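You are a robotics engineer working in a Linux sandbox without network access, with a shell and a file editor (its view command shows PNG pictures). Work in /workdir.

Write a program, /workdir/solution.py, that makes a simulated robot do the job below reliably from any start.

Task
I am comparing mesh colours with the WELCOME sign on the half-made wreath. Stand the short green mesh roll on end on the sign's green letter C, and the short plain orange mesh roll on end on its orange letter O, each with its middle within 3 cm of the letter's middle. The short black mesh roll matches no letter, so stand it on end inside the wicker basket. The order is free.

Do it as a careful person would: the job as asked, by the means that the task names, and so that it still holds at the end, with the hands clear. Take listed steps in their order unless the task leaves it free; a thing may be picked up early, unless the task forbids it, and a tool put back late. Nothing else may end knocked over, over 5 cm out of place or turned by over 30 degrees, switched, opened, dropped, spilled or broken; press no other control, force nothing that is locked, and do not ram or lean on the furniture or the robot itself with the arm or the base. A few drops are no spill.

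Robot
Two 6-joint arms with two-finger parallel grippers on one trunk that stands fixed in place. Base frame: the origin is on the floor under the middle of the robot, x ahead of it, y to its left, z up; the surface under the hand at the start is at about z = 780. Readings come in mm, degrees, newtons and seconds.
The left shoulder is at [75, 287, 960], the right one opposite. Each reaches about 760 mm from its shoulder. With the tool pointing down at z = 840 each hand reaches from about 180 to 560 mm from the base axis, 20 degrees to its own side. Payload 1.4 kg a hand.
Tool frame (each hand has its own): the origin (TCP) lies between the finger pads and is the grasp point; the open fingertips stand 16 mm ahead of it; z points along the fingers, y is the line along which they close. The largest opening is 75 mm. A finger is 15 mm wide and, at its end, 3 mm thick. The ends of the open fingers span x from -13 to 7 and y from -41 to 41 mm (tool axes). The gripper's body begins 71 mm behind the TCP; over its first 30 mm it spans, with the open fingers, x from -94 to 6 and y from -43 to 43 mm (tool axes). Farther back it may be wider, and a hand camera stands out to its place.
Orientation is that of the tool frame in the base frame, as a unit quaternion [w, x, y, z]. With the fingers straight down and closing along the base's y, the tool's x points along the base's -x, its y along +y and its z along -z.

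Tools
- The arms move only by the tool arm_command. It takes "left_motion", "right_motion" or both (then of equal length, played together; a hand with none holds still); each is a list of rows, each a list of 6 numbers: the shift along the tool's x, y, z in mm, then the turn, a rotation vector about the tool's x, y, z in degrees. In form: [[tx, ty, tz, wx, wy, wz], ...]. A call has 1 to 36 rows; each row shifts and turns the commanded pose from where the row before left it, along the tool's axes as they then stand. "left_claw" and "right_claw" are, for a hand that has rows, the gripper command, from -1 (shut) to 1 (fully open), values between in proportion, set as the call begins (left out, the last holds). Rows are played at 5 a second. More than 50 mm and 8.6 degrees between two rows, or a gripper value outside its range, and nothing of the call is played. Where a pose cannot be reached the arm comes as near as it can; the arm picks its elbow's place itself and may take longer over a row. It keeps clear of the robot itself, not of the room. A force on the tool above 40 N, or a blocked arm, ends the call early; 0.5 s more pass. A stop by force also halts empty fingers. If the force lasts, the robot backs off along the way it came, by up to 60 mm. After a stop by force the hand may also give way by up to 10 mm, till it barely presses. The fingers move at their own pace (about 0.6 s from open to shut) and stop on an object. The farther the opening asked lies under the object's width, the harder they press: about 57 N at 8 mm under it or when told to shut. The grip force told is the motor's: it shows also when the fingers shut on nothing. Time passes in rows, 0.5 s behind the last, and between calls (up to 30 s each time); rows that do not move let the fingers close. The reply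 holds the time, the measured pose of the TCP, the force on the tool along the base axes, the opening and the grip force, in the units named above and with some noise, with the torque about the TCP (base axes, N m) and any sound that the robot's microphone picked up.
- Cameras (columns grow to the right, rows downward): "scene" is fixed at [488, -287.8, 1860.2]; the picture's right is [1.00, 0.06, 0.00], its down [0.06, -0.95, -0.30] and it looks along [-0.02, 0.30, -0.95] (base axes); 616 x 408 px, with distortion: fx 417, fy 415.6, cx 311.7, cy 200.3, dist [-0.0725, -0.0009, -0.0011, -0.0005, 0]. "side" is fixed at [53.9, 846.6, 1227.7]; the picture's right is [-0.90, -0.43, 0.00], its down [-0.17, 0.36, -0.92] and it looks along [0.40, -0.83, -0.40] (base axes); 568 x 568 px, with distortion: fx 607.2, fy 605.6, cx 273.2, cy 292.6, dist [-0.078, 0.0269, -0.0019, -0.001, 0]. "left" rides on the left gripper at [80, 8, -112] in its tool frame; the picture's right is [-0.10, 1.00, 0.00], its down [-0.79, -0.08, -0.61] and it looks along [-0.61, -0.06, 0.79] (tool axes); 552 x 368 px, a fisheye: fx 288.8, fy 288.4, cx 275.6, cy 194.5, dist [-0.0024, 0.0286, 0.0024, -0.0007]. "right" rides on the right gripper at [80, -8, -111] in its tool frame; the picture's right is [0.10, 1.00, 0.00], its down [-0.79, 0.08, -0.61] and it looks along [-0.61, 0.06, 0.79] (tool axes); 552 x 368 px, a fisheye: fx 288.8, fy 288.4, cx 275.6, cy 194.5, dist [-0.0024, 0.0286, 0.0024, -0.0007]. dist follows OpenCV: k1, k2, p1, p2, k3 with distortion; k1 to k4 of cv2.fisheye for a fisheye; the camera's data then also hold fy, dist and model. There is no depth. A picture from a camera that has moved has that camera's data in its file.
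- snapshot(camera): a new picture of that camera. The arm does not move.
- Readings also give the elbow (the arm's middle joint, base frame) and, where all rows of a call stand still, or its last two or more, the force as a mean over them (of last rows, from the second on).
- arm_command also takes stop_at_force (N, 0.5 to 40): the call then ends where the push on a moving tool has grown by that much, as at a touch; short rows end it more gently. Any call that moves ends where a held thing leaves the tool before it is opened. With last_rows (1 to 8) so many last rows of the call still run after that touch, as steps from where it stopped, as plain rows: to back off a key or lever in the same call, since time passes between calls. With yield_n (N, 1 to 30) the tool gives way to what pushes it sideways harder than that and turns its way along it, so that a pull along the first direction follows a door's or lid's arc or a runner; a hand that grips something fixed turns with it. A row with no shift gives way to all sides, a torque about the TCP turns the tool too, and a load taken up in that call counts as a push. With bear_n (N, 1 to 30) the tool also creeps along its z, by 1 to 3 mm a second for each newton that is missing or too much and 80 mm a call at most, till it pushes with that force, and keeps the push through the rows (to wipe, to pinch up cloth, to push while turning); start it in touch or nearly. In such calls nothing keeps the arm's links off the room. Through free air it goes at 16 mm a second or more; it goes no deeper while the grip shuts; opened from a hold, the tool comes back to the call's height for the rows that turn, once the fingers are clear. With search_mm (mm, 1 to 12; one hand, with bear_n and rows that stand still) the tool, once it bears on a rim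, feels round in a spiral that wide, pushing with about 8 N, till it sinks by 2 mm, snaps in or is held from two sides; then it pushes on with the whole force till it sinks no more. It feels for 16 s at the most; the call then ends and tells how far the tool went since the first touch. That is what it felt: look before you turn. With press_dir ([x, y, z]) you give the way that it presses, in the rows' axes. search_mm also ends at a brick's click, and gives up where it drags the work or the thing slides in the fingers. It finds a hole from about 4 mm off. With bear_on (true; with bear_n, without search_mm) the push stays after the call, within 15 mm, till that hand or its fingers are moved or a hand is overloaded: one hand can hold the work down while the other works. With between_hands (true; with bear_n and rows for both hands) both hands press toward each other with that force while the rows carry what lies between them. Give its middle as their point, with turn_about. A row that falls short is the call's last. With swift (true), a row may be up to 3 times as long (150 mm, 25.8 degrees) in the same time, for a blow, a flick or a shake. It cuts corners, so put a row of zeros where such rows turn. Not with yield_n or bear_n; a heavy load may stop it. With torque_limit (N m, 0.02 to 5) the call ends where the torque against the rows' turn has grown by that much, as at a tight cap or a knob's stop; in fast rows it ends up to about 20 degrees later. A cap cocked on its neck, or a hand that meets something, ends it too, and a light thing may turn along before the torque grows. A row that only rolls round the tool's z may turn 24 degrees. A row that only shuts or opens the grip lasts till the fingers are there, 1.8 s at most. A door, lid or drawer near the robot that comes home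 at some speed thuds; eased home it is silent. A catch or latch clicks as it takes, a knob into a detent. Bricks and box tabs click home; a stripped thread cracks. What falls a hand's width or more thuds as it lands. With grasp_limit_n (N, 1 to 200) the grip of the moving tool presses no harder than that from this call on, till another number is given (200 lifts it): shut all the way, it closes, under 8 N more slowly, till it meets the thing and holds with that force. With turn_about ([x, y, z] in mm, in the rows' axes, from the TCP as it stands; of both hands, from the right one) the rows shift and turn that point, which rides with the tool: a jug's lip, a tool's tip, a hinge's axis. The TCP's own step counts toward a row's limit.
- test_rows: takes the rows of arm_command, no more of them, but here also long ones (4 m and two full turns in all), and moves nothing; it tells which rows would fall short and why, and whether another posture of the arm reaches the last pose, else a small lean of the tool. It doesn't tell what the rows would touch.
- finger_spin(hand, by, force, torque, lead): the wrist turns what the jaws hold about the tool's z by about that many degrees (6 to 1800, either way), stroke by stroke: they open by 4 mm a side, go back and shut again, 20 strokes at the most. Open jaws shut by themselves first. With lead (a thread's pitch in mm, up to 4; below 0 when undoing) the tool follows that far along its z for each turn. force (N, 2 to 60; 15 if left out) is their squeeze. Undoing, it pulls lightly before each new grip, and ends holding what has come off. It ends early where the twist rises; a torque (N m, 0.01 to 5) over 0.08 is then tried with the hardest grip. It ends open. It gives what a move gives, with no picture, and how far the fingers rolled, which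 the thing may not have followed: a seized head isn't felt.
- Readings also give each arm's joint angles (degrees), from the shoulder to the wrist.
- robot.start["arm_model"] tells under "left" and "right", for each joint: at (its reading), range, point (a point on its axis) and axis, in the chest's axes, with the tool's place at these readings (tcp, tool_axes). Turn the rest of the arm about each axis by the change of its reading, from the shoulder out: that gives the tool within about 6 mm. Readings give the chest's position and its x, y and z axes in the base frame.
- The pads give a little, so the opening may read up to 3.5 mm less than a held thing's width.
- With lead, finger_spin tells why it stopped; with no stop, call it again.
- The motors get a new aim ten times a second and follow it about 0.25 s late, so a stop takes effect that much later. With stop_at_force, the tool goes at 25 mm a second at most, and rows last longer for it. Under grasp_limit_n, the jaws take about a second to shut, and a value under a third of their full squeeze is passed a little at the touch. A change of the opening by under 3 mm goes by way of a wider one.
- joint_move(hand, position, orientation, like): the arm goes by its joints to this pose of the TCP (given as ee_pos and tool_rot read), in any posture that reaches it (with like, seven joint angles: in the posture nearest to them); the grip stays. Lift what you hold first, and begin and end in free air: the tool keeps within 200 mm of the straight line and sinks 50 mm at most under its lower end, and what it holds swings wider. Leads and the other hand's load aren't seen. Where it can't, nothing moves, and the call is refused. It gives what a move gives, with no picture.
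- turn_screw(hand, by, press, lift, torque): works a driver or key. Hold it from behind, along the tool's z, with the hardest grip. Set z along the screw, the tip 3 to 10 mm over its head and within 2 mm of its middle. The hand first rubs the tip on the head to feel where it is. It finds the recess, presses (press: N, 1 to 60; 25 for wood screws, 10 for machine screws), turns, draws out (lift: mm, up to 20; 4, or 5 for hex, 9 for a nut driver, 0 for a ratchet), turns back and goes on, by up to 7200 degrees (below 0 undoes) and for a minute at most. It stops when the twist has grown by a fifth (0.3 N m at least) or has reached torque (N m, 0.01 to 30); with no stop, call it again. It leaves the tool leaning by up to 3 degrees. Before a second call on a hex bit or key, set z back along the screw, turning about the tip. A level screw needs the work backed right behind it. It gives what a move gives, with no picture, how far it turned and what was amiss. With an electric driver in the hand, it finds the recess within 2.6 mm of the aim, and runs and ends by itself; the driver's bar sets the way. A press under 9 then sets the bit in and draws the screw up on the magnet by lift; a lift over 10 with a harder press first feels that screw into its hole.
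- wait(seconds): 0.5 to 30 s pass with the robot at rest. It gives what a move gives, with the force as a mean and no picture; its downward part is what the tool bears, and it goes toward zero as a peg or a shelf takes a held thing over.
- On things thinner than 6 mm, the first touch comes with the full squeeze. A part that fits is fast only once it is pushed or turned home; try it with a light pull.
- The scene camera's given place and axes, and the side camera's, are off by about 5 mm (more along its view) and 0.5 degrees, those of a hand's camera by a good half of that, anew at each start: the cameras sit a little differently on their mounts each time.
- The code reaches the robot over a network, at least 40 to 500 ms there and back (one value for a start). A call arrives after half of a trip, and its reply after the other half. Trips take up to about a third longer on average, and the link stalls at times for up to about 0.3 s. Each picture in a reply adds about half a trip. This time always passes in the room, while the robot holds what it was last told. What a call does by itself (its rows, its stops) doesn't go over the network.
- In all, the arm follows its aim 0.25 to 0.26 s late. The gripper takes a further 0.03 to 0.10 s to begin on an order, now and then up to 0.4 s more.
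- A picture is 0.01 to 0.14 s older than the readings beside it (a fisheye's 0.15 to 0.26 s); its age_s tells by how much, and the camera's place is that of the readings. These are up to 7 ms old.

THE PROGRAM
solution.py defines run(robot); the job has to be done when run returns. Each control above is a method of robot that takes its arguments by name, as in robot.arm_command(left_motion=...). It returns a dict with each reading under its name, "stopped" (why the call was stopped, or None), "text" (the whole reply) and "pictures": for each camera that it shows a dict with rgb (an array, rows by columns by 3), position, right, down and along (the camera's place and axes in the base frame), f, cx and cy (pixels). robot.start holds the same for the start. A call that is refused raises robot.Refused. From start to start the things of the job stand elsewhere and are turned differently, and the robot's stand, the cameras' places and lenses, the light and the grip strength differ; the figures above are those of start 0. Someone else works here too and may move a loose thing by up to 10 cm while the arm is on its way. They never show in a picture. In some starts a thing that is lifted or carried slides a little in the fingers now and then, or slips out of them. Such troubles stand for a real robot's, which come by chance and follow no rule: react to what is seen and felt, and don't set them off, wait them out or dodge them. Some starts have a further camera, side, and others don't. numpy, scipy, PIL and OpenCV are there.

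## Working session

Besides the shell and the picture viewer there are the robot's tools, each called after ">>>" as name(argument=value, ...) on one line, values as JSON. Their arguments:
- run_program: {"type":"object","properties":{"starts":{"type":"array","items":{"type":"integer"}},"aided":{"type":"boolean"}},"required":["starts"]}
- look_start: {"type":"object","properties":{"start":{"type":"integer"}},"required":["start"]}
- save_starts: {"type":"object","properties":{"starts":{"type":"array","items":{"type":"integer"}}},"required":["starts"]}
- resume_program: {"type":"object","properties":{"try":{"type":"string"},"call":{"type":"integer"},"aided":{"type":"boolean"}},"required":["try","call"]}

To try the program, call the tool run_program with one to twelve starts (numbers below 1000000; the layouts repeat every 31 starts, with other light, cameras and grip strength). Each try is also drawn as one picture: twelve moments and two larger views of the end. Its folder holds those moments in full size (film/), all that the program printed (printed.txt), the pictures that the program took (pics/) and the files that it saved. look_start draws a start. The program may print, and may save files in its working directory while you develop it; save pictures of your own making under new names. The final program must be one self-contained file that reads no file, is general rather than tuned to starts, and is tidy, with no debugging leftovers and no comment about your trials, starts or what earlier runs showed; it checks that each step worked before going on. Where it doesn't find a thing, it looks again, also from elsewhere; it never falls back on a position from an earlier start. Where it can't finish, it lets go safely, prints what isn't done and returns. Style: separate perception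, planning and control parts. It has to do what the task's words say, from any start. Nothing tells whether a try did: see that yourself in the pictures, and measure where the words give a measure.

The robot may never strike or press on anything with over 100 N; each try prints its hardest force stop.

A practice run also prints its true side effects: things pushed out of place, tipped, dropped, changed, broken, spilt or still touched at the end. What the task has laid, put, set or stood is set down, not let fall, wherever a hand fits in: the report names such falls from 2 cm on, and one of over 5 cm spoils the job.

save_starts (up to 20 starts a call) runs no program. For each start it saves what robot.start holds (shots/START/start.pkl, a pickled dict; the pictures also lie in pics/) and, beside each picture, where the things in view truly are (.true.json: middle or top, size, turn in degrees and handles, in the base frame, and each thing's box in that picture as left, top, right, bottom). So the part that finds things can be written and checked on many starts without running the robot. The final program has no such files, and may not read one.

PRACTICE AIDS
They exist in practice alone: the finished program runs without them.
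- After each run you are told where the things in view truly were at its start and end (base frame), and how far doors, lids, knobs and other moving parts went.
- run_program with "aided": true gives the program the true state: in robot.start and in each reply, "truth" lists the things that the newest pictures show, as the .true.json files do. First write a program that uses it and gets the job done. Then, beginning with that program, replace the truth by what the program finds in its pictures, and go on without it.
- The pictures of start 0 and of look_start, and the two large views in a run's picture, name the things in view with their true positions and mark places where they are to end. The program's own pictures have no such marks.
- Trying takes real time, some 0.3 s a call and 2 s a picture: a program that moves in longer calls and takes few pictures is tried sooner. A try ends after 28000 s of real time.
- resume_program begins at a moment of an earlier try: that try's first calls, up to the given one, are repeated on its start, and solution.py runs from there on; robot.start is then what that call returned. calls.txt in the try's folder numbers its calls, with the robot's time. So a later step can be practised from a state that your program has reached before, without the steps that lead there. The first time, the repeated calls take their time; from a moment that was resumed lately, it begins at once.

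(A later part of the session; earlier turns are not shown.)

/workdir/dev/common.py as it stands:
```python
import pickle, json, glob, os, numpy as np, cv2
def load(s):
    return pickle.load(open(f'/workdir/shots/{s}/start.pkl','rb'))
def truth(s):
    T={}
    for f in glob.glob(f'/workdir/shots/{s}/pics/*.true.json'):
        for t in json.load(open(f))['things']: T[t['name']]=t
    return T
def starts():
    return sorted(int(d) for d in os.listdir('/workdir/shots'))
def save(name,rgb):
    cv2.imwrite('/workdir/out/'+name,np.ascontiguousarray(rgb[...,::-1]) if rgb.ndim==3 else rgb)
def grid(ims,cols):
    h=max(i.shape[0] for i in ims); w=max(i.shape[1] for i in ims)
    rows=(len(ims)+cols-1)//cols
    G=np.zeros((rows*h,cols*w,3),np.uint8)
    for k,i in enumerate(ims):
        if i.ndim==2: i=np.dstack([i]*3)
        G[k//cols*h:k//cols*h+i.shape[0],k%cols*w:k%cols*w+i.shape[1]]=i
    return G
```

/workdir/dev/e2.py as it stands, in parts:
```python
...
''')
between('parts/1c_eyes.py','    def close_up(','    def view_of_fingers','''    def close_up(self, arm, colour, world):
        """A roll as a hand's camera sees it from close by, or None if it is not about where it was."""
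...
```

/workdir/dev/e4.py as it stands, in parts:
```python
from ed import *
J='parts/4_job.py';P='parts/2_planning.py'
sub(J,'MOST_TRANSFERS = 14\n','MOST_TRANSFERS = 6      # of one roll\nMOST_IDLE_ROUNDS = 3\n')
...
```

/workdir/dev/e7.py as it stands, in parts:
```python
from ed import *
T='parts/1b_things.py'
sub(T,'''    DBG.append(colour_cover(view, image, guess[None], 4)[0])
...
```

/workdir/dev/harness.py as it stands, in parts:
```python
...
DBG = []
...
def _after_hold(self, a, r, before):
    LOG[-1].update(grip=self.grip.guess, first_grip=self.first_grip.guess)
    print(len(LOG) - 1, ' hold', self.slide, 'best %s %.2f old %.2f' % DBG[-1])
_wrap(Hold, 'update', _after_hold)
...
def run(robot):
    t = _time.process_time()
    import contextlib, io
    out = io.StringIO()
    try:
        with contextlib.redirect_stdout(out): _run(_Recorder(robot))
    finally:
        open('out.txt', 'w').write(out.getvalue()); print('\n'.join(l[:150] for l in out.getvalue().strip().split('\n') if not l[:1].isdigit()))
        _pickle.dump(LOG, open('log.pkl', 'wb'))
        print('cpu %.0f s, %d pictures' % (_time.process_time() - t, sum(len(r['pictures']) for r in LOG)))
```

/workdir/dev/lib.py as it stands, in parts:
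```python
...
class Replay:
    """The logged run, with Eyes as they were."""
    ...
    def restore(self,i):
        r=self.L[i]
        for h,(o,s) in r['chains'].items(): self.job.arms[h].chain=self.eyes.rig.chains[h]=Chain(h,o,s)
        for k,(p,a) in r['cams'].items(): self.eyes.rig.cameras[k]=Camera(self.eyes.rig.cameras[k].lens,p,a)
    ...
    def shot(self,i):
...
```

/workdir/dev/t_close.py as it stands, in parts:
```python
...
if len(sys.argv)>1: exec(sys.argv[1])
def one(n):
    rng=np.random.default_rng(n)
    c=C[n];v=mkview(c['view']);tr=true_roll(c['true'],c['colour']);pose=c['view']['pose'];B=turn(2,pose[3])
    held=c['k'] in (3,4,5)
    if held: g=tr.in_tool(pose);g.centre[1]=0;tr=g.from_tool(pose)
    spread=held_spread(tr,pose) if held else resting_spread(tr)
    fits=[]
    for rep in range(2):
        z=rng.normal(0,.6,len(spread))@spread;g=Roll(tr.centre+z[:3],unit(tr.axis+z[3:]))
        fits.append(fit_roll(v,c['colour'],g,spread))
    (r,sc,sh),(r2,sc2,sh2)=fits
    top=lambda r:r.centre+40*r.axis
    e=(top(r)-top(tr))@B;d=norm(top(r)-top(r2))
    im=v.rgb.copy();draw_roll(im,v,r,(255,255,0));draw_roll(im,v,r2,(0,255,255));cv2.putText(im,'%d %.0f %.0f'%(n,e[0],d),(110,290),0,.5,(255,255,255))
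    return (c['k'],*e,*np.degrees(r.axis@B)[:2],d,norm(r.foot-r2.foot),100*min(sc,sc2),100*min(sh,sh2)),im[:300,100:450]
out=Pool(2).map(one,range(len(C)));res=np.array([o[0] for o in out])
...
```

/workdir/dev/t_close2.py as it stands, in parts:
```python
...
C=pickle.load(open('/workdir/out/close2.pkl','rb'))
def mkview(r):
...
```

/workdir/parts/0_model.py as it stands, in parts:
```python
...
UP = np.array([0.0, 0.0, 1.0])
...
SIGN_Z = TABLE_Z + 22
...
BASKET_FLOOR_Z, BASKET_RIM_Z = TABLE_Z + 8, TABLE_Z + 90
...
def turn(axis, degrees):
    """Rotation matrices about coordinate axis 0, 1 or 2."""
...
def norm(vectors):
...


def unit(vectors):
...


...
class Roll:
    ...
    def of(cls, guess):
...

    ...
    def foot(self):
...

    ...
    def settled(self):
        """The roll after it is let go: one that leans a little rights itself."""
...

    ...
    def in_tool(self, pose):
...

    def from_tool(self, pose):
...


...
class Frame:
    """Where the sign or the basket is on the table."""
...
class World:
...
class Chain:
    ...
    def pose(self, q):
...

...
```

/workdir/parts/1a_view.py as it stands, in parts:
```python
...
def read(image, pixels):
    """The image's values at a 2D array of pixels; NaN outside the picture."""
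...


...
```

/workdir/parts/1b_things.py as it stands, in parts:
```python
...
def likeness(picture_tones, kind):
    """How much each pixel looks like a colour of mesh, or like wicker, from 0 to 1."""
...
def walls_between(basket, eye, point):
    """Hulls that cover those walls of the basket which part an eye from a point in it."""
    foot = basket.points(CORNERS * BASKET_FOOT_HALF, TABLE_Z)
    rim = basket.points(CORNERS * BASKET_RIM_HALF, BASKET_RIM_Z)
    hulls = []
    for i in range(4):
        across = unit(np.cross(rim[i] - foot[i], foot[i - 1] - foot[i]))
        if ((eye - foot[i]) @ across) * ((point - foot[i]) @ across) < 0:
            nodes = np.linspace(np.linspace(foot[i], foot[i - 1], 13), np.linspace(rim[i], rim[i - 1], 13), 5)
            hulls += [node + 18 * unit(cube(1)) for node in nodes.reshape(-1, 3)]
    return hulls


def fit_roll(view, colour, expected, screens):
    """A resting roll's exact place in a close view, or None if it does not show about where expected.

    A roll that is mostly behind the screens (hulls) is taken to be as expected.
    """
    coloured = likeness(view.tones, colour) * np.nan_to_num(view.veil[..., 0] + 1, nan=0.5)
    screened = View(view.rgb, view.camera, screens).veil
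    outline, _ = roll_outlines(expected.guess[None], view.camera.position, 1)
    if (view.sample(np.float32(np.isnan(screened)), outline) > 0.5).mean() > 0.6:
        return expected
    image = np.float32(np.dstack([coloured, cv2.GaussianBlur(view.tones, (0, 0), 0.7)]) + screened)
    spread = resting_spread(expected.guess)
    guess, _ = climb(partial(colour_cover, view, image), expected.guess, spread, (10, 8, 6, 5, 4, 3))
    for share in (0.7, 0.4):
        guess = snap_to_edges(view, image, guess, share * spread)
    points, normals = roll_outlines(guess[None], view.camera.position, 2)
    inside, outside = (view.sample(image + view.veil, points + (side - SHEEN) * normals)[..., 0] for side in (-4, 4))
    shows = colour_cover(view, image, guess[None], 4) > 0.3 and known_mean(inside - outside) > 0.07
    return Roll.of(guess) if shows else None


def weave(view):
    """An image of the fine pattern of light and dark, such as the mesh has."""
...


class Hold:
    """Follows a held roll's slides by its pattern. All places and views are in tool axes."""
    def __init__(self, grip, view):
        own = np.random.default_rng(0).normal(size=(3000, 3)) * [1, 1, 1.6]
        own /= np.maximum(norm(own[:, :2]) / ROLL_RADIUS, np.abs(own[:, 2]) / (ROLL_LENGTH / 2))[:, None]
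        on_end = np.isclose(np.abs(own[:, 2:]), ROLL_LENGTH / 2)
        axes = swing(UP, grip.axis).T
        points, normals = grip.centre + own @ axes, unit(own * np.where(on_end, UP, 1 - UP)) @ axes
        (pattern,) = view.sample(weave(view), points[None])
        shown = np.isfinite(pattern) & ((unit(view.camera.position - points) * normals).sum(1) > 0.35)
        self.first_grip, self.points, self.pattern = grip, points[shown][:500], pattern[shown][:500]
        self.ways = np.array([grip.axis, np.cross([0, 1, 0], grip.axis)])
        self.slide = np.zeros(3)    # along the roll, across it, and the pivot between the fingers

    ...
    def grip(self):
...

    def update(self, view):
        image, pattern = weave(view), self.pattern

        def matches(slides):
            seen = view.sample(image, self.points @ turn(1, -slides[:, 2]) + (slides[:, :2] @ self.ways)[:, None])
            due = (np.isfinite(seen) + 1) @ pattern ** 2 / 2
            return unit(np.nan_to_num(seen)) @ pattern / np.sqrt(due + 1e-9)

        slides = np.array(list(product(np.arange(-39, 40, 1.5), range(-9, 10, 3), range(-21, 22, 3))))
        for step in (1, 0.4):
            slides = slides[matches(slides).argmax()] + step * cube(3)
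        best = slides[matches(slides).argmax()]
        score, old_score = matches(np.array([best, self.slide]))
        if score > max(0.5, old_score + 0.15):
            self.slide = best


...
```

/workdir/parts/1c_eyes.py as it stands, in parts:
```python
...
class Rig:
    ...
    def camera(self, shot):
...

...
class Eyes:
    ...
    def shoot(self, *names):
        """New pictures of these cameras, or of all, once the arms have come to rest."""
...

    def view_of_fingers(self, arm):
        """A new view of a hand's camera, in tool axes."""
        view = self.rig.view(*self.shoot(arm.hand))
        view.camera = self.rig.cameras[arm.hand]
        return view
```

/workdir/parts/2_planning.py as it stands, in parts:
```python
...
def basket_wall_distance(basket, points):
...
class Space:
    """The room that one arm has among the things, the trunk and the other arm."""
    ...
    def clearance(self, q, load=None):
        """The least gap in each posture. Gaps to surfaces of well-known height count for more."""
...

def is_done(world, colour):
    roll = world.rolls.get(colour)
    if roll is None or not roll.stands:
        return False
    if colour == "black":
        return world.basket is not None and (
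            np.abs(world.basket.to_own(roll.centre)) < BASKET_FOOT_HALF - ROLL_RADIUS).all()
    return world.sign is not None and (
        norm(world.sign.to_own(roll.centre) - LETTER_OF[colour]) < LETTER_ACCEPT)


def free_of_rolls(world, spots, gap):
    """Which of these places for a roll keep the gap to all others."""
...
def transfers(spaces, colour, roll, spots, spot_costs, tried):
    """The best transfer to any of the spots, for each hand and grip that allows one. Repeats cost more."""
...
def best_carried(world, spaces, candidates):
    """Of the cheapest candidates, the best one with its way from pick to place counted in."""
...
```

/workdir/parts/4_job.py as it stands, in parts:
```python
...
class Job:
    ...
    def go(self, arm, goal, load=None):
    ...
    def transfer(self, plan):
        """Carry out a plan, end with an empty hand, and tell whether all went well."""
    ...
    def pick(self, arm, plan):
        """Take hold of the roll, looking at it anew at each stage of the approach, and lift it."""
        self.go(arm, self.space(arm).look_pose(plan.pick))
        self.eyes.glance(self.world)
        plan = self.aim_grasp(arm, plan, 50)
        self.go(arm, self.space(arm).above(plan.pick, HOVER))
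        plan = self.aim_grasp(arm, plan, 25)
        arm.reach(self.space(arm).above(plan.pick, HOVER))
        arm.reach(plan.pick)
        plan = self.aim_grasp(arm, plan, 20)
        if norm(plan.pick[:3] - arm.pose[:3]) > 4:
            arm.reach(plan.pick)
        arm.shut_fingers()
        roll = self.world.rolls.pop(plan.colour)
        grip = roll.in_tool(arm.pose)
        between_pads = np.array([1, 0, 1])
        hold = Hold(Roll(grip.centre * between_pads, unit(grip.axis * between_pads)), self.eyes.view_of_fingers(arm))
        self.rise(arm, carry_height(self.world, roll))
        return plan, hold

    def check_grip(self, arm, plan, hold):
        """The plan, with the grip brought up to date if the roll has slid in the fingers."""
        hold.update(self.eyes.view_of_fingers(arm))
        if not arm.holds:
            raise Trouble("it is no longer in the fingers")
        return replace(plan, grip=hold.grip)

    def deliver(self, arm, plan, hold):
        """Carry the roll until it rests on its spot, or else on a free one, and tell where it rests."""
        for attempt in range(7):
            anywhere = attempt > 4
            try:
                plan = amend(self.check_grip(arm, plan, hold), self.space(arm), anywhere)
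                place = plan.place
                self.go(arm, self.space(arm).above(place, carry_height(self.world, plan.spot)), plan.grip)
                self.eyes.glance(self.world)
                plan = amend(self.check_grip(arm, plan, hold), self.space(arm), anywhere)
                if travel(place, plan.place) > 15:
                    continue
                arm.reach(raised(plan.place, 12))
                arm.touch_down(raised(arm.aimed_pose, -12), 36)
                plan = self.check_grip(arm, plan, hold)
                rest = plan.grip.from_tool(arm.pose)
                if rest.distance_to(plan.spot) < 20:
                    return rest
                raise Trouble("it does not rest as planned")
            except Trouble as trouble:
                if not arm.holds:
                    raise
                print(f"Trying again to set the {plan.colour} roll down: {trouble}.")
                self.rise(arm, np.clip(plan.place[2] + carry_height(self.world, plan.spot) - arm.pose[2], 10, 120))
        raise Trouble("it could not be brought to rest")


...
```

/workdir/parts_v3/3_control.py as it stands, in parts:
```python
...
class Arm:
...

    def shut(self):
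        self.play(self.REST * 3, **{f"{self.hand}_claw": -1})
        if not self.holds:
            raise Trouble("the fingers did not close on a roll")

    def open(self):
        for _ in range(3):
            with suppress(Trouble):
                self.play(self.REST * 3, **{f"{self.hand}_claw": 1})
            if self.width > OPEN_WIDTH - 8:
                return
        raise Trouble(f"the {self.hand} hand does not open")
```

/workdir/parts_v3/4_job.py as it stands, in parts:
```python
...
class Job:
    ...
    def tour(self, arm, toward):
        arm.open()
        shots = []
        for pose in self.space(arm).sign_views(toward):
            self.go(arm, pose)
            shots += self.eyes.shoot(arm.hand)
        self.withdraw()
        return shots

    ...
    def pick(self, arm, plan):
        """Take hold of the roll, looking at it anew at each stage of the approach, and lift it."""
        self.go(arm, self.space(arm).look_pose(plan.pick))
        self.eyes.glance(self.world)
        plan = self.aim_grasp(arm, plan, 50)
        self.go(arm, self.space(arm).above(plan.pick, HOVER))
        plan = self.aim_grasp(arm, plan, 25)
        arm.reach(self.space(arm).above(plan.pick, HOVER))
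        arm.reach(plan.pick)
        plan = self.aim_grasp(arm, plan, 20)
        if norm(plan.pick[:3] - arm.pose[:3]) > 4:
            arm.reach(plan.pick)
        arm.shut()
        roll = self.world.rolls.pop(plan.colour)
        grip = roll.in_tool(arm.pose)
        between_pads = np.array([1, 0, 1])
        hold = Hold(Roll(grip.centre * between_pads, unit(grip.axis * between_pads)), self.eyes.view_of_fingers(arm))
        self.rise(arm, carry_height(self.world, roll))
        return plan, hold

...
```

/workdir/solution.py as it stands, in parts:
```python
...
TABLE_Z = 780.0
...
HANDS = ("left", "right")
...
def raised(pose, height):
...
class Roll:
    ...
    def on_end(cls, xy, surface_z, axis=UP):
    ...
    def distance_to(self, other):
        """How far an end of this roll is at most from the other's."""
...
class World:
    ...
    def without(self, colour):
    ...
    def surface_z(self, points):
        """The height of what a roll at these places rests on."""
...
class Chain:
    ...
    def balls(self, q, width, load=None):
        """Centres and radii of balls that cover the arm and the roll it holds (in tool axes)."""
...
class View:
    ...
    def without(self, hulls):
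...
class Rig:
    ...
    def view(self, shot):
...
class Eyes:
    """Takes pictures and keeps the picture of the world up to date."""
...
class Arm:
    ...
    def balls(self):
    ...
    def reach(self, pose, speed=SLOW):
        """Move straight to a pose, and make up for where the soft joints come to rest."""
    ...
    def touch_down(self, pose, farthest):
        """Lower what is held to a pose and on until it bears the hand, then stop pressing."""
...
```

```bash
cd /workdir/dev && export OMP_NUM_THREADS=1 OPENBLAS_NUM_THREADS=1; python3 - <<'E'
s=open('t_close2.py').read()
s=s[:s.index('def one')]+'''
def one(n):
    s=C[n];rng=np.random.default_rng(n);o=[]
    for k,c in enumerate(s):
        if c['seen'] is None: continue
        for lo,hi in ((12,30),(30,60),(60,100)):
            r=Roll.of(c['seen']);d=turn(2,rng.uniform(0,360))[:,0]*rng.uniform(lo,hi)
            if norm(r.centre+d-c['view']['pos'])<60: continue
            q=fit_roll(mkview(c['view']),c['colour'],Roll(r.centre+d,r.axis),[])
            o.append((k,lo,0 if q is None or norm(q.centre-r.centre-d)>(50,25,20)[k] else 1 if norm(q.centre-r.centre)<10 else 2))
    return o
with Pool(2) as p: out=np.vstack([o for o in p.map(one,range(len(C))) if o])
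print('rejected/right/wrong',*['| stage %d '%k+' '.join('%d:%s'%(lo,np.bincount(out[(out[:,0]==k)&(out[:,1]==lo),2],minlength=3)) for lo in (12,30,60)) for k in range(3)],sep='\\n')
'''
open('t_close3.py','w').write(s)
E
A="coloured = likeness(view.tones, colour) *"; S="coloured = np.sqrt(cv2.blur(likeness(view.tones, colour),(3,3))) *"
python3 t_close3.py; python3 t_close3.py "$A" "$S"
```

```text
rejected/right/wrong
| stage 0 12:[  0 203   0] 30:[ 70 121  12] 60:[170   0  33]
| stage 1 12:[ 62 141   0] 30:[198   0   5] 60:[192   0  10]
| stage 2 12:[106  96   0] 30:[190   0  12] 60:[179   0  14]
rejected/right/wrong
| stage 0 12:[  0 203   0] 30:[ 69 122  12] 60:[169   0  34]
| stage 1 12:[ 59 144   0] 30:[198   0   5] 60:[193   0   9]
| stage 2 12:[107  95   0] 30:[190   0  12] 60:[177   0  16]
```

```bash
cd /workdir/dev && head -c 1800 t_mv2.py; echo; echo ----; head -c 1500 moved.py; echo; echo ---; cat jumps.py | head -20
```

```text
from lib import *
from multiprocessing import Pool
cv2.setNumThreads(1)
C=pickle.load(open('/workdir/out/close2.pkl','rb'))
st=[];
for k,c in enumerate(C): st.append(3 if 'pick' not in c['tag'] else (0 if k==0 or st[-1]>=2 or C[k-1]['colour']!=c['colour'] else st[-1]+1))
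def feats(v,colour,r):
    img=np.float32(np.dstack([likeness(v.tones,colour)]*2)+v.veil)
    p,n=roll_outlines(r.guess[None],v.camera.position,2)
    i,o=(v.sample(img,p+(s-SHEEN)*n)[0,:,0] for s in (-4,4))
    e=norm(p[0]-r.centre)>=LABEL_REACH
    f=lambda x:np.nansum(x)/(np.isfinite(x).sum()+1)
    return f((i-o)[e]),f(i-o),f(o),np.isfinite(i).mean()
def one(k):
    c=C[k];v=mkview(c['view']);rng=np.random.default_rng(k);o=[]
    t=fit_roll(v,c['colour'],Roll.of(c['guess']),[])
    if not t: return []
    o.append((k,st[k],1,DBG[-1],*feats(v,c['colour'],t),0))
    for _ in range(4):
        d=rng.uniform(30,100);a=rng.uniform(-180,180)
        e=Roll(t.centre+d*turn(2,a)[:,0],t.axis)
        s=fit_roll(v,c['colour'],e,[])
        if s and norm(s.centre-t.centre)>10 and norm(s.centre-e.centre)<(50,25,20,50)[st[k]]: o.append((k,st[k],0,DBG[-1],*feats(v,c['colour'],s),norm(s.centre-t.centre)))
    return o
O=np.array(sum(Pool(2).map(one,range(len(C))),[]));np.save('/workdir/out/mv.npy',O)
np.set_printoptions(precision=2)
for s in range(4):
    T=O[(O[:,1]==s)&(O[:,2]==1)];F=O[(O[:,1]==s)&(O[:,2]==0)];print('stage',s,len(T),len(F))
    for j,n in zip(range(3,8),['cover','ends','all','out','vis']): print('  ',n,'true',np.percentile(T[:,j],[0,3,10,50,100]),'false',np.percentile(F[:,j],[0,50,75,90,100]))

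----
# true displacements of things while no hand is shut
from lib import *
n=0
for d in sorted(sum([glob.glob('/workdir/runs/'+a) for a in sys.argv[1:]],[])):
    if not os.path.exists(d+'/log.pkl'): continue
    L=pickle.load(open(d+'/log.pkl','rb'));last={};held=set();o=[];n+=1
    for i,r in enumerate(L):
        for t in r.get('truth') or []:
            p=np.array(t.get('centre') or t.get('top'));k=t['name']
            if min(norm(p-r[h+'_ee_pos']) for h in HANDS)<70: held.add(k)
            if k in last and k not in held and sum(x['name']==k for x in r['truth'])==1 and ('narrow' in k or k in('basket','welcome sign')) and norm(p-last[k])>4: o.append((i,k,p-last[k]))
            last[k]=p
    if o: print(os.path.basename(d),o[:4])
print(n)

---
# jumps of the estimates between looks
from lib import *
for d in sorted(sum([glob.glob('/workdir/runs/'+a) for a in sys.argv[1:]],[])):
    if not os.path.exists(d+'/log.pkl'): continue
    L=pickle.load(open(d+'/log.pkl','rb'));o=[]
    for i,r in enumerate(L):
        if 'world' not in r: continue
        a,b=r['world_before'],r['world'];k='g' if 'glance' in r['tag'] else 's'
        for c in a['rolls']:
            m=Roll(**a['rolls'][c]).distance_to(Roll(**b['rolls'][c]))
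            if m>8: o.append('%d%s %s %.0f'%(i,k,c,m))
        for c in ('sign','basket'):
            if a[c] and norm(a[c]['origin']-b[c]['origin'])>8: o.append('%d%s %s %.0f'%(i,k,c,norm(a[c]['origin']-b[c]['origin'])))
    if o: print(os.path.basename(d),o)
```

```bash
cd /workdir/dev && cat > t_rest.py <<'E'
from lib import *
o=[]
for d in sorted(sum([glob.glob('/workdir/runs/'+a) for a in sys.argv[1:]],[])):
    R=Replay(os.path.basename(d));L=R.L
    for i,r in enumerate(L[:-1]):
        if 'grip' in r and 1 in [v for k,v in L[i+1]['args'].items() if 'claw' in k]:
            R.restore(i);h=R.shot(i).name;c=next(x['colour'] for x in L[i::-1] if 'colour' in x)
            g=Roll.of(r['grip']).from_tool(R.job.arms[h].pose)
            o.append((c=='black',g.settled().foot[2]-(BASKET_FLOOR_Z if c=='black' else SIGN_Z),np.degrees(norm(g.axis[:2])),max(x[h+'_contact_force'][2] for x in L[i-8:i])))
o=np.array(o)
for b in (0,1): print(b,(o[:,0]==b).sum(),np.percentile(o[o[:,0]==b,1:],[0,5,25,50,75,95,100],axis=0).T)
E
python3 t_rest.py '016*' '017*' '020*' '022*' '028*' '033*'
```

```text
0 115 [[-19.    2.9   4.5   5.8   7.1   9.8  14.6]
 [  0.    0.2   0.6   2.2   3.3   5.7   6.9]
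 [  0.7   1.7   2.2   2.6   3.1   3.8   4.7]]
1 56 [[ -4.8  -2.6  -0.7   0.7   1.9   5.2 112.8]
 [  0.    0.1   0.2   0.4   0.6   1.1   1.3]
 [  2.2   3.2   5.5   7.3   8.8  10.2  10.3]]
```

```bash
cd /workdir && python3 - <<'E'
for d in ('parts','parts_v3'):
    def sub(f,a,b):
        p=f'{d}/{f}';s=open(p).read();assert s.count(a)==1,(p,a);open(p,'w').write(s.replace(a,b))
    sub('1b_things.py',"    coloured = likeness(view.tones, colour) * np.nan_to_num(view.veil[..., 0] + 1, nan=0.5)\n",
"""    coloured = np.sqrt(np.abs(cv2.blur(likeness(view.tones, colour), (3, 3))))    # lifts glossy, pale parts
    coloured *= np.nan_to_num(view.veil[..., 0] + 1, nan=0.5)
""")
    sub('2_planning.py',"def is_done(world, colour):",'''def rests_near(roll, spot):
    """Whether a roll that was felt to come to rest may be let go. Its height is the least sure."""
    miss = (roll.centre - spot.centre) * [1, 1, 0.5]
    return Roll(spot.centre + miss, roll.axis).distance_to(spot) < 20


def is_done(world, colour):''')
    sub('4_job.py',"if rest.distance_to(plan.spot) < 20:","if rests_near(rest, plan.spot):")
    sub('4_job.py',"""                arm.reach(raised(plan.place, 12))
                arm.touch_down(raised(arm.aimed_pose, -12), 36)""","""                arm.reach(raised(plan.place, 18))
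                arm.touch_down(raised(arm.aimed_pose, -14), 40)""")
E
sed -i 's/def open(self)/def open_fingers(self)/; s/def shut(self)/def shut_fingers(self)/; s/arm\.open()/arm.open_fingers()/; s/arm\.shut()/arm.shut_fingers()/' parts_v3/*.py
diff <(cat parts/*.py) <(cat parts_v3/*.py) | grep -c '^[<>]'
cat > dev/mover.py <<'E'

# ---- practice only: the robot itself plays the person who moves a roll, and the job is not told
import copy as _copy
_aim, _MOVED, _BUSY, _STAGE = Job.aim_grasp, set(), [], {}
_rng = np.random.default_rng()
def _displace(job, arm, colour, target):
    """Move `colour` by 4 to 10 cm, and put the arm and the beliefs back."""
    _BUSY.append(1); world, pose, tried = _copy.deepcopy(job.world), arm.aimed_pose, list(job.tried)
    roll = job.world.rolls[colour]; rest = job.world.without(colour)
    spots = [Roll.on_end(roll.centre[:2] + turn(2, _rng.uniform(0, 360))[:2, 0] * _rng.uniform(30, 100), TABLE_Z) for _ in range(25)]
    spots = [s for s, f in zip(spots, free_of_rolls(rest, spots, 20)) if f and rest.surface_z(s.centre) == TABLE_Z
             and basket_wall_distance(rest.basket, s.centre) > 45 and s.centre[0] > 270
             and Space(arm.chain, replace(rest, rolls={colour: s}), job.arms[HANDS[arm.hand == 'left']].balls()).clearance(arm.aim) > 10]
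    spaces = {arm.hand: job.spaces(rest)[arm.hand]}
    plan = spots and best_carried(job.world, spaces, transfers(spaces, colour, roll, spots, _rng.uniform(0, 20, len(spots)), []))
    if plan:
        ok = job.transfer(replace(plan, to_goal=False))
        job.go(arm, pose)
        print('MOVER', colour, 'by', plan.spot.centre - roll.centre, 'at stage', _STAGE[target], 'of', target, ok)
    job.world.rolls.clear(); job.world.rolls.update(world.rolls); job.tried[:] = tried; _BUSY.clear()
def _maybe(job, arm, colour, stage):
    if not _BUSY and colour not in _MOVED and _STAGE.setdefault(colour, int(_rng.integers(0, 3))) == stage:
        _MOVED.add(colour); _displace(job, arm, colour, colour)
_pick, _glance, _NOW = Job.pick, Eyes.glance, {}
def _p(self, arm, plan):
    if not _BUSY: _NOW.update(job=self, arm=arm, colour=plan.colour, first=True)
    return _pick(self, arm, plan)
def _g(self, world):
    if not _BUSY and _NOW.pop('first', False): _maybe(_NOW['job'], _NOW['arm'], _NOW['colour'], 0)
    return _glance(self, world)
def _a(self, arm, plan, farthest):
    if farthest == 25: _maybe(self, arm, plan.colour, 1)
    plan = _aim(self, arm, plan, farthest)
    if farthest == 50: _maybe(self, arm, plan.colour, 2)
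    return plan
Job.pick, Eyes.glance, Job.aim_grasp = _p, _g, _a
E
cat parts_v3/*.py dev/harness.py dev/mover.py > solution.py; python3 -c "import solution"
```

```text
10
```

>>> run_program(starts=[240,241,242,243,244,245], aided=true)

```text
start 240: the program ran to its end; ended at 642 s after 399 calls; force stops 0; side effects: none; picture: runs/034_start240/film.png
truly, at the start (base frame, mm): narrow black mesh roll middle [336.0, 142.0, 850.0], turned -16.0 degrees; basket top [321.0, 468.0, 788.0], turned 1.0 degrees; narrow green mesh roll middle [258.0, 110.0, 850.0], turned -5.0 degrees; welcome sign middle [713.0, 22.0, 801.0], turned -84.0 degrees; narrow orange mesh roll middle [410.0, -75.0, 850.0], turned 110.0 degrees; sign face top [724.0, -99.0, 803.0], turned -85.0 degrees; curl basket middle [321.0, 468.0, 825.0], turned 1.0 degrees; narrow white mesh roll middle [335.0, -296.0, 850.0], turned -90.0 degrees
truly, at the end (base frame, mm): narrow black mesh roll middle [319.0, 463.0, 858.0], turned 27.0 degrees; narrow green mesh roll middle [713.0, 29.0, 873.0], turned 26.0 degrees; welcome sign middle [713.0, 22.0, 801.0], turned -84.0 degrees; narrow orange mesh roll middle [722.0, -50.0, 873.0], turned 98.0 degrees; sign face top [724.0, -99.0, 803.0], turned -85.0 degrees; narrow white mesh roll middle [335.0, -296.0, 850.0], turned -90.0 degrees; curl basket middle [321.0, 468.0, 825.0], turned 1.0 degrees
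MOVER orange by [37.1 71.1 -3.5] at stage 2 of orange True
While moving the orange roll: the planned grasp does not suit how things now stand.
MOVER black by [ 24.2 -85.2   3.4] at stage 0 of black True
While moving the black roll: the planned grasp does not suit how things now stand.
MOVER green by [ 25.6 -39.9  -5.2] at stage 2 of green True
While moving the green roll: the planned grasp does not suit how things now stand.
Done: all three rolls stand in their places.
cpu 216 s, 172 pictures

start 241: the program ran to its end; ended at 767 s after 414 calls; force stops 0; side effects: none; picture: runs/034_start241/film.png
truly, at the start (base frame, mm): narrow black mesh roll middle [384.0, -331.0, 850.0], turned -116.0 degrees; basket top [411.0, -124.0, 788.0], turned -107.0 degrees; narrow green mesh roll middle [385.0, -438.0, 850.0], turned -90.0 degrees; welcome sign middle [763.0, -328.0, 801.0], turned -84.0 degrees; narrow orange mesh roll middle [306.0, -597.0, 850.0], turned 132.0 degrees; sign face top [775.0, -449.0, 803.0], turned -85.0 degrees; flat striped mesh piece middle [612.0, 350.0, 782.0], its own corners [[517.0, 477.0, 787.0], [517.0, 223.0, 790.0], [707.0, 223.0, 790.0], [707.0, 477.0, 787.0]], 100% lying open; narrow white mesh roll middle [385.0, -808.0, 850.0], turned -90.0 degrees
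truly, at the end (base frame, mm): narrow black mesh roll middle [417.0, -122.0, 858.0], turned -80.0 degrees; basket top [411.0, -124.0, 788.0], turned -107.0 degrees; narrow green mesh roll middle [764.0, -316.0, 873.0], turned -84.0 degrees; welcome sign middle [763.0, -328.0, 801.0], turned -84.0 degrees; narrow orange mesh roll middle [779.0, -403.0, 873.0], turned 167.0 degrees; sign face top [775.0, -449.0, 803.0], turned -85.0 degrees; curl basket middle [411.0, -124.0, 825.0], turned -107.0 degrees
MOVER orange by [ 83.3 -13.9   0.2] at stage 0 of orange True
While moving the orange roll: the planned grasp does not suit how things now stand.
MOVER black by [77.3 12.8  1.8] at stage 1 of black True
While moving the black roll: the planned grasp does not suit how things now stand.
MOVER green by [-42.3 -48.5   0.2] at stage 2 of green True
While moving the green roll: it does not show where it is expected.
Done: all three rolls stand in their places.
cpu 206 s, 172 pictures

start 242: the program ran to its end; ended at 1317 s after 787 calls; force stops 0; side effects: none; picture: runs/034_start242/film.png
truly, at the start (base frame, mm): narrow black mesh roll middle [482.0, -15.0, 850.0], turned 56.0 degrees; basket top [429.0, 171.0, 789.0], turned 176.0 degrees; narrow green mesh roll middle [492.0, -138.0, 850.0], turned -42.0 degrees; welcome sign middle [763.0, 22.0, 801.0], turned -84.0 degrees; narrow orange mesh roll middle [385.0, -202.0, 850.0], turned -90.0 degrees; sign face top [774.0, -99.0, 803.0], turned -85.0 degrees; curl basket middle [429.0, 171.0, 826.0], turned 176.0 degrees; narrow white mesh roll middle [385.0, -432.0, 850.0], turned -90.0 degrees
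truly, at the end (base frame, mm): narrow black mesh roll middle [426.0, 170.0, 859.0], turned 87.0 degrees; basket top [429.0, 171.0, 789.0], turned 176.0 degrees; narrow green mesh roll middle [757.0, 33.0, 873.0], turned -42.0 degrees; welcome sign middle [763.0, 22.0, 801.0], turned -84.0 degrees; narrow orange mesh roll middle [771.0, -50.0, 873.0], turned -60.0 degrees; sign face top [774.0, -99.0, 803.0], turned -85.0 degrees; narrow white mesh roll middle [385.0, -432.0, 850.0], turned -90.0 degrees; curl basket middle [429.0, 171.0, 826.0], turned 176.0 degrees
MOVER black by [89.  38.9  3.3] at stage 2 of black True
While moving the black roll: it does not show where it is expected.
Trying again to set the black roll down: nothing to stand the roll on was felt.
Trying again to set the black roll down: nothing to stand the roll on was felt.
Trying again to set the black roll down: nothing to stand the roll on was felt.
Trying again to set the black roll down: nothing to stand the roll on was felt.
Trying again to set the black roll down: nothing to stand the roll on was felt.
Trying again to set the black roll down: it does not rest as planned.
MOVER orange by [-20.4  46.7  -5.2] at stage 1 of orange True
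While moving the orange roll: the planned grasp does not suit how things now stand.
Trying again to set the black roll down: nothing to stand the roll on was felt.
Trying again to set the black roll down: nothing to stand the roll on was felt.
Trying again to set the black roll down: nothing to stand the roll on was felt.
Trying again to set the black roll down: nothing to stand the roll on was felt.
Trying again to set the black roll down: nothing to stand the roll on was felt.
Trying again to set the black roll down: it does not rest as planned.
Trying again to set the black roll down: it does not rest as planned.
While moving the black roll: it could not be brought to rest.
MOVER green by [ 0.2 80.4 -1.1] at stage 1 of green True
While moving the green roll: it does not show where it is expected.
Done: all three rolls stand in their places.
cpu 301 s, 289 pictures

start 243: the program ran to its end; ended at 652 s after 373 calls; force stops 0; side effects: none; picture: runs/034_start243/film.png
truly, at the start (base frame, mm): narrow black mesh roll middle [450.0, 49.0, 850.0], turned -84.0 degrees; basket top [335.0, 270.0, 788.0], turned -53.0 degrees; narrow green mesh roll middle [453.0, -116.0, 851.0], turned -71.0 degrees; welcome sign middle [713.0, -78.0, 801.0], turned -84.0 degrees; narrow orange mesh roll middle [431.0, -329.0, 850.0], turned -3.0 degrees; sign face top [725.0, -199.0, 803.0], turned -85.0 degrees; narrow white mesh roll middle [367.0, -450.0, 850.0], turned -90.0 degrees; curl basket middle [335.0, 270.0, 825.0], turned -53.0 degrees; flat striped mesh piece middle [562.0, 600.0, 782.0], its own corners [[467.0, 727.0, 787.0], [467.0, 473.0, 790.0], [657.0, 473.0, 790.0], [657.0, 727.0, 787.0]], 100% lying open
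truly, at the end (base frame, mm): narrow black mesh roll middle [333.0, 271.0, 858.0], turned -47.0 degrees; basket top [335.0, 270.0, 788.0], turned -53.0 degrees; narrow green mesh roll middle [718.0, -71.0, 873.0], turned -65.0 degrees; welcome sign middle [713.0, -78.0, 801.0], turned -84.0 degrees; narrow orange mesh roll middle [723.0, -149.0, 873.0], turned 16.0 degrees; sign face top [725.0, -199.0, 803.0], turned -85.0 degrees; narrow white mesh roll middle [367.0, -450.0, 850.0], turned -90.0 degrees; curl basket middle [335.0, 270.0, 825.0], turned -53.0 degrees
MOVER orange by [13.1 71.5  3.1] at stage 2 of orange True
While moving the orange roll: it does not show where it is expected.
MOVER black by [15.6 39.2  0.3] at stage 0 of black True
MOVER green by [-21.2 -82.    1.9] at stage 0 of green True
While moving the green roll: the planned grasp does not suit how things now stand.
Done: all three rolls stand in their places.
cpu 186 s, 157 pictures

start 244: the program ran to its end; ended at 593 s after 369 calls; force stops 0; side effects: none; picture: runs/034_start244/film.png
truly, at the start (base frame, mm): narrow black mesh roll middle [327.0, 129.0, 850.0], turned -93.0 degrees; basket top [374.0, 496.0, 788.0], turned 106.0 degrees; narrow green mesh roll middle [306.0, 54.0, 850.0], turned 176.0 degrees; welcome sign middle [763.0, 22.0, 801.0], turned -84.0 degrees; narrow orange mesh roll middle [384.0, -70.0, 850.0], turned -78.0 degrees; sign face top [774.0, -99.0, 803.0], turned -85.0 degrees; narrow white mesh roll middle [385.0, -258.0, 850.0], turned -90.0 degrees; curl basket middle [374.0, 496.0, 825.0], turned 106.0 degrees
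truly, at the end (base frame, mm): narrow black mesh roll middle [371.0, 495.0, 858.0], turned 39.0 degrees; narrow green mesh roll middle [758.0, 34.0, 873.0], turned -160.0 degrees; welcome sign middle [763.0, 22.0, 801.0], turned -84.0 degrees; narrow orange mesh roll middle [762.0, -56.0, 873.0], turned -90.0 degrees; sign face top [774.0, -99.0, 803.0], turned -85.0 degrees; narrow white mesh roll middle [385.0, -258.0, 850.0], turned -90.0 degrees; curl basket middle [374.0, 496.0, 825.0], turned 106.0 degrees
MOVER orange by [45.1 47.3 -3.9] at stage 2 of orange True
While moving the orange roll: the planned grasp does not suit how things now stand.
MOVER black by [-45.4  30.9  -1.4] at stage 0 of black True
While moving the black roll: the planned grasp does not suit how things now stand.
MOVER green by [-31.6  -0.5  -0.9] at stage 0 of green True
Done: all three rolls stand in their places.
cpu 190 s, 157 pictures

start 245: the program ran to its end; ended at 751 s after 391 calls; force stops 0; side effects: none; picture: runs/034_start245/film.png
truly, at the start (base frame, mm): narrow black mesh roll middle [357.0, 18.0, 850.0], turned 67.0 degrees; basket top [441.0, 232.0, 789.0], turned -78.0 degrees; narrow green mesh roll middle [287.0, -110.0, 850.0], turned -76.0 degrees; welcome sign middle [763.0, -128.0, 801.0], turned -84.0 degrees; narrow orange mesh roll middle [504.0, -170.0, 850.0], turned -5.0 degrees; sign face top [774.0, -249.0, 803.0], turned -85.0 degrees; narrow white mesh roll middle [385.0, -402.0, 850.0], turned -90.0 degrees; curl basket middle [441.0, 232.0, 826.0], turned -78.0 degrees; flat striped mesh piece middle [612.0, 550.0, 782.0], its own corners [[517.0, 677.0, 787.0], [517.0, 423.0, 790.0], [707.0, 423.0, 790.0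], [708.0, 677.0, 787.0]], 100% lying open
truly, at the end (base frame, mm): narrow black mesh roll middle [436.0, 230.0, 859.0], turned 102.0 degrees; basket top [441.0, 232.0, 789.0], turned -78.0 degrees; narrow green mesh roll middle [764.0, -118.0, 873.0], turned -154.0 degrees; welcome sign middle [763.0, -128.0, 801.0], turned -84.0 degrees; narrow orange mesh roll middle [765.0, -200.0, 873.0], turned 19.0 degrees; sign face top [774.0, -249.0, 803.0], turned -85.0 degrees; narrow white mesh roll middle [385.0, -402.0, 850.0], turned -90.0 degrees; curl basket middle [441.0, 232.0, 826.0], turned -78.0 degrees
MOVER black by [-11.6 -56.    2. ] at stage 0 of black True
While moving the black roll: the planned grasp does not suit how things now stand.
MOVER orange by [-66.4 -19.   -0.8] at stage 2 of orange True
While moving the orange roll: it does not show where it is expected.
MOVER green by [ 51.9 -42.8  -4.9] at stage 1 of green True
While moving the green roll: it does not show where it is expected.
Done: all three rolls stand in their places.
cpu 211 s, 171 pictures
```

```bash
cd /workdir && cp dev/final_v1.py solution.py; grep -v "survey\|glance" runs/034_start242/out.txt | cut -c1-150 | sed -n 14,34p; cat dev/calls.py
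```

```text
120 PLAN black left 3.7 [566.7  21.1 884.8 -42.   -1.3  45.1] [427.1 168.2 898.  -18.    0.   45. ] True [-179.9 -319.7]
128  close _p black 0.82 moved 12.1 [ 3.9 -0.2 10.4] tilt [ 0.1 -0.8  0. ] err [ 9.1 -3.4  3.3]
131  close _p black 0.69 moved 5.3 [-0.3 -0.3 -4.9] tilt [-0.3 -0.3  0. ] err [ 8.8 -3.7 -1.6]
136  close _p black 0.58 moved 3.9 [-0.3  2.5  2.2] tilt [ 0.   0.4 -0. ] err [ 8.4 -1.2  0.6]
142  hold [-40.7   1.2   0.2] best [-40.7   1.2   0.2] 0.72 old 0.51
150  hold [-40.7   1.2   0.2] best [-40.3   0.2   0.4] 0.67 old 0.65
Trying again to set the black roll down: nothing to stand the roll on was felt.
164  hold [-40.7   1.2   0.2] best [-40.3   0.2   0.4] 0.64 old 0.63
172  hold [-40.7   1.2   0.2] best [-40.3   0.2   0.4] 0.68 old 0.66
Trying again to set the black roll down: nothing to stand the roll on was felt.
186  hold [-40.7   1.2   0.2] best [-40.3   0.2   0.4] 0.64 old 0.62
194  hold [-40.7   1.2   0.2] best [-40.3   0.2   0.4] 0.67 old 0.65
Trying again to set the black roll down: nothing to stand the roll on was felt.
208  hold [-40.7   1.2   0.2] best [-40.3   0.2   0.4] 0.64 old 0.63
216  hold [-40.7   1.2   0.2] best [-40.3   0.2   0.4] 0.68 old 0.66
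Trying again to set the black roll down: nothing to stand the roll on was felt.
230  hold [-40.7   1.2   0.2] best [-40.3   0.2   0.4] 0.63 old 0.62
238  hold [-40.7   1.2   0.2] best [-40.3   0.2   0.4] 0.67 old 0.65
Trying again to set the black roll down: nothing to stand the roll on was felt.
252  hold [-40.7   1.2   0.2] best [-40.3   0.2   0.4] 0.64 old 0.62
260  hold [-40.7   1.2   0.2] best [-40.3  -0.2   0.8] 0.67 old 0.65
from lib import *
L=pickle.load(open(f'/workdir/runs/{sys.argv[1]}/log.pkl','rb'));h=sys.argv[2]
for i in range(int(sys.argv[3]),int(sys.argv[4])):
    r=L[i]
    if r['call']=='snapshot': continue
    snd=[l for l in r['text'].split('\n') if 'ound' in l or 'thud' in l]
    print(i,r['call'][:4],r['time_s'],np.array(r[h+'_ee_pos']),np.array(r[h+'_contact_force']),r[h+'_gripper_width'],r[h+'_grasp_force'],r['stopped'] or '',*snd)
```

```bash
cd /workdir/dev && grep "hold" ../runs/034_start242/out.txt | awk '{k=$3$4$5; if(k!=p)print; p=k}' | cut -c1-100; cat > t_x.py <<'E'
from lib import *
R=Replay('034_start242');L=R.L;ims=[]
ks=[i for i,r in enumerate(L) if 'grip' in r and norm(r['grip'][:3]-r['first_grip'][:3])>30]
for k in [ks[0]]+[b for a,b in zip(ks,ks[1:]) if not np.allclose(L[a]['first_grip'],L[b]['first_grip'])]:
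  for i in (k-3,k):
    R.restore(i);h=R.shot(i).name;t=L[i]['true']['narrow black mesh roll']
    print(i,Roll(np.array(t['centre']),UP).in_tool(R.job.arms[h].pose).centre@L[k]['first_grip'][3:])
    v=R.view(i);v.camera=R.eyes.rig.cameras[h]
    ims.append(np.vstack([cv2.convertScaleAbs(v.rgb,alpha=1.8)[:300,130:420],np.repeat(np.uint8(np.nan_to_num(weave(v))*800+128)[:300,130:420,None],3,2)]))
save('x.png',grid(ims,4))
E
python3 t_x.py
```

```text
80  hold [0. 0. 0.] best [0. 0. 0.] 0.95 old 0.95
142  hold [-40.7   1.2   0.2] best [-40.7   1.2   0.2] 0.72 old 0.51
270  hold [-1.   1.   2.4] best [-1.   1.   2.4] 0.74 old 0.17
330  hold [0. 0. 0.] best [0. 0. 0.] 0.99 old 0.99
392  hold [-39.8   0.8   0.2] best [-39.8   0.8   0.2] 0.57 old 0.32
519  hold [ 0.1 -1.8 -1.6] best [ 0.1 -1.8 -1.6] 0.84 old -0.08
522  hold [-38.1  -1.4  -2.4] best [-38.1  -1.4  -2.4] 0.55 old 0.28
539  hold [ 0.  -1.4 -0.6] best [ 0.  -1.4 -0.6] 0.82 old -0.16
593  hold [0. 0. 0.] best [-5.1  6.6  7. ] 0.67 old 0.59
139 -38.222534272919916
142 -37.995719420792646
389 -40.17209930105206
392 -40.28247832237463
```

View /workdir/out/x.png

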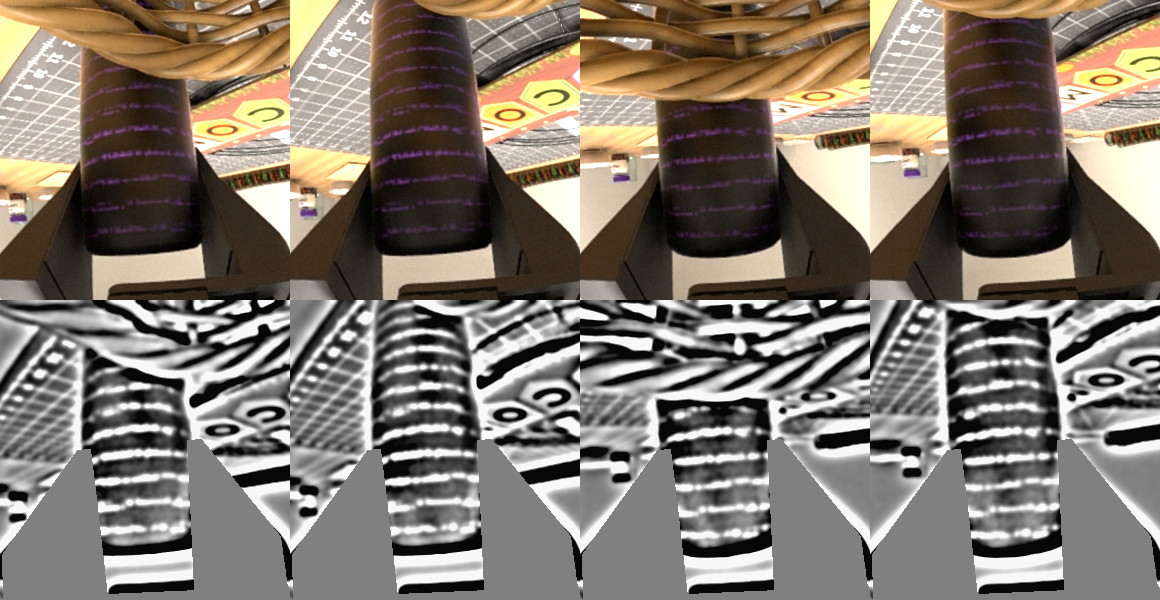

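```bash
cd /workdir && python3 - <<'E'
for d in ('parts','parts_v3'):
    def sub(f,a,b):
        p=f'{d}/{f}';s=open(p).read();assert s.count(a)==1,(p,a);open(p,'w').write(s.replace(a,b))
    sub('1b_things.py','''which part an eye from a point in it."""
''','''which part an eye from a point."""
    if basket is None:
        return []
''')
    sub('1b_things.py','''        image, pattern = weave(view), self.pattern
''','''        image, pattern = weave(view), self.pattern
        if len(pattern) < 100:    # too little of the roll showed to know it again
            return
''')
    sub('1c_eyes.py','''    def view_of_fingers(self, arm):
        """A new view of a hand's camera, in tool axes."""
        view = self.rig.view(*self.shoot(arm.hand))
''','''    def view_of_fingers(self, arm, world):
        """A new view of a hand's camera, in tool axes, without the wicker in front of the fingers."""
        view = self.rig.view(*self.shoot(arm.hand))
        view = view.without(walls_between(world.basket, view.camera.position, arm.pose[:3]))
''')
    sub('4_job.py','''        grip = roll.in_tool(arm.pose)
        between_pads = np.array([1, 0, 1])
        hold = Hold(Roll(grip.centre * between_pads, unit(grip.axis * between_pads)), self.eyes.view_of_fingers(arm))
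''','''        between_pads = Roll.of(roll.in_tool(arm.pose).guess * [1, 0, 1, 1, 0, 1])
        hold = Hold(between_pads, self.eyes.view_of_fingers(arm, self.world))
''')
    sub('4_job.py',"hold.update(self.eyes.view_of_fingers(arm))","hold.update(self.eyes.view_of_fingers(arm, self.world))")
E
cd dev; cat > t_hold.py <<'E'
from lib import *
from multiprocessing import Pool
cv2.setNumThreads(1)
def one(d):
    R=Replay(os.path.basename(d));L=R.L;o=[];fg=None;n=0;few=[]
    def view(i):
        R.restore(i);b=next(x['world']['basket'] for x in L[i::-1] if 'world' in x);R.eyes.shoot=lambda *a:[R.shot(i)]
        return R.eyes.view_of_fingers(R.job.arms[R.shot(i).name],World(basket=Frame(**b)))
    def true(i,c):
        R.restore(i);t=L[i]['true'].get(f'narrow {c} mesh roll')
        return Roll(np.array(t['centre']),UP).in_tool(R.job.arms[R.shot(i).name].pose).centre@fg[3:] if t else np.nan
    for i,r in enumerate(L):
        if 'first_grip' not in r: continue
        h=list(r['pictures'])[0];c=next(x['colour'] for x in L[i::-1] if 'colour' in x)
        if fg is None or not np.allclose(fg,r['first_grip']):
            fg=r['first_grip'];j=next(k for k in range(i-1,0,-1) if L[k]['call']=='snapshot');H=Hold(Roll.of(fg),view(j));t0=true(j,c)
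            if len(H.pattern)<300: few.append(len(H.pattern))
        if r[h+'_gripper_width']<40: continue
        H.update(view(i));old=(r['grip'][:3]-fg[:3])@fg[3:];new=(H.grip.centre-fg[:3])@fg[3:];t=true(i,c)-t0;n+=1
        if abs(new-t)>3 or (np.isnan(t) and abs(new-old)>3): o.append('%d%s new %.0f old %.0f true %.0f'%(i,c[0],new,old,t))
    return R.run,n,few,o
res=Pool(2).map(one,sorted(sum([glob.glob('/workdir/runs/'+a) for a in sys.argv[1:]],[])))
print(sum(r[1] for r in res))
for r in res:
    if r[2] or r[3]: print(r[0],r[2],r[3][:5])
E
export OMP_NUM_THREADS=1 OPENBLAS_NUM_THREADS=1; python3 t_hold.py '01[6-9]*' '020*' '022*' '023*' '028*' '033*' '034*'
```

```text
860
016_start200 [] ['71o new 0 old 0 true -4', '78o new 0 old 0 true -4']
016_start201 [] ['69g new 0 old 0 true -3', '75g new 0 old 0 true -5']
016_start203 [] ['70b new 0 old 0 true -3', '76b new 0 old 0 true -4', '115g new 0 old 0 true -4', '121g new -0 old -0 true -5', '162o new -2 old -2 true -6']
016_start207 [] ['115o new 0 old 0 true -3', '121o new 0 old 0 true -3']
016_start208 [] ['69g new 0 old 0 true -3', '78g new 0 old 0 true -3']
016_start211 [] ['123o new -4 old -4 true -8']
017_start212 [] ['73g new 0 old 0 true -4', '79g new 0 old 0 true -4', '158o new 0 old 0 true -4', '165o new 0 old 0 true -5']
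017_start215 [] ['122g new 2 old 2 true -2']
017_start221 [] ['73o new -3 old -3 true 3', '75o new -3 old -3 true 3', '82o new -3 old -3 true 2', '89o new -3 old -3 true 2']
017_start222 [] ['161b new 0 old 0 true -3', '168b new 0 old 0 true -4']
018_start224 [191] ['250g new 0 old 0 true -7', '255g new 0 old 0 true -8']
018_start225 [] ['128o new -23 old -23 true -27', '224b new 0 old 0 true 13', '229b new 0 old 0 true 14']
018_start228 [] ['86b new 0 old 0 true -3', '222o new 0 old 0 true 7', '229o new 0 old 0 true 7']
018_start229 [116] ['180o new 0 old 0 true 6', '186o new 0 old 0 true 4', '228g new 0 old 0 true 10', '235g new 0 old 0 true 9', '287g new 0 old 0 true 3']
019_start227 [165] ['78b new 0 old 0 true -3', '84b new 0 old 0 true -4', '123g new 0 old 0 true -3', '246o new -3 old -3 true 13', '248o new -3 old -3 true 13']
019_start230 [87] ['180g new 0 old 0 true -3']
019_start231 [153] ['78o new -1 old -1 true -5', '85o new -1 old -1 true -5', '294g new 0 old 0 true -5', '301g new 0 old 0 true -6']
019_start232 [130] []
023_start310 [] ['88o new -16 old -16 true -20']
023_start323 [] ['174g new 0 old 0 true -3']
028_start310 [] ['86o new 0 old 0 true -4']
028_start311 [] ['187g new 0 old 0 true -4']
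034_start242 [166, 108, 180] ['649o new 0 old 0 true -3', '658o new 0 old 0 true -3']
034_start243 [] ['148o new 0 old 0 true -3', '157o new 0 old 0 true -3', '296g new 0 old 0 true -4']
034_start245 [] ['151b new 0 old 0 true 3', '329g new 0 old 0 true -3', '335g new 0 old 0 true -3']
```

```bash
cd /workdir && python3 - <<'E'
p='dev/harness.py';s=open(p).read()
s=s.replace("'best %s %.2f old %.2f' % DBG[-1])","DBG and 'best %s %.2f old %.2f' % DBG[-1])")
s=s.replace("if not l[:1].isdigit()))","if not l[:1].isdigit() and not l.startswith('MOVER')).replace('While moving the ', '').replace('the planned grasp does not suit how things now stand.\\n', 'unsuit; ').replace('it does not show where it is expected.\\n', 'noshow; '), out.getvalue().count('MOVER') or '')")
open(p,'w').write(s)
E
cat parts_v3/*.py dev/harness.py dev/mover.py > solution.py; python3 -c "import solution"
```

```text
(no output)
```

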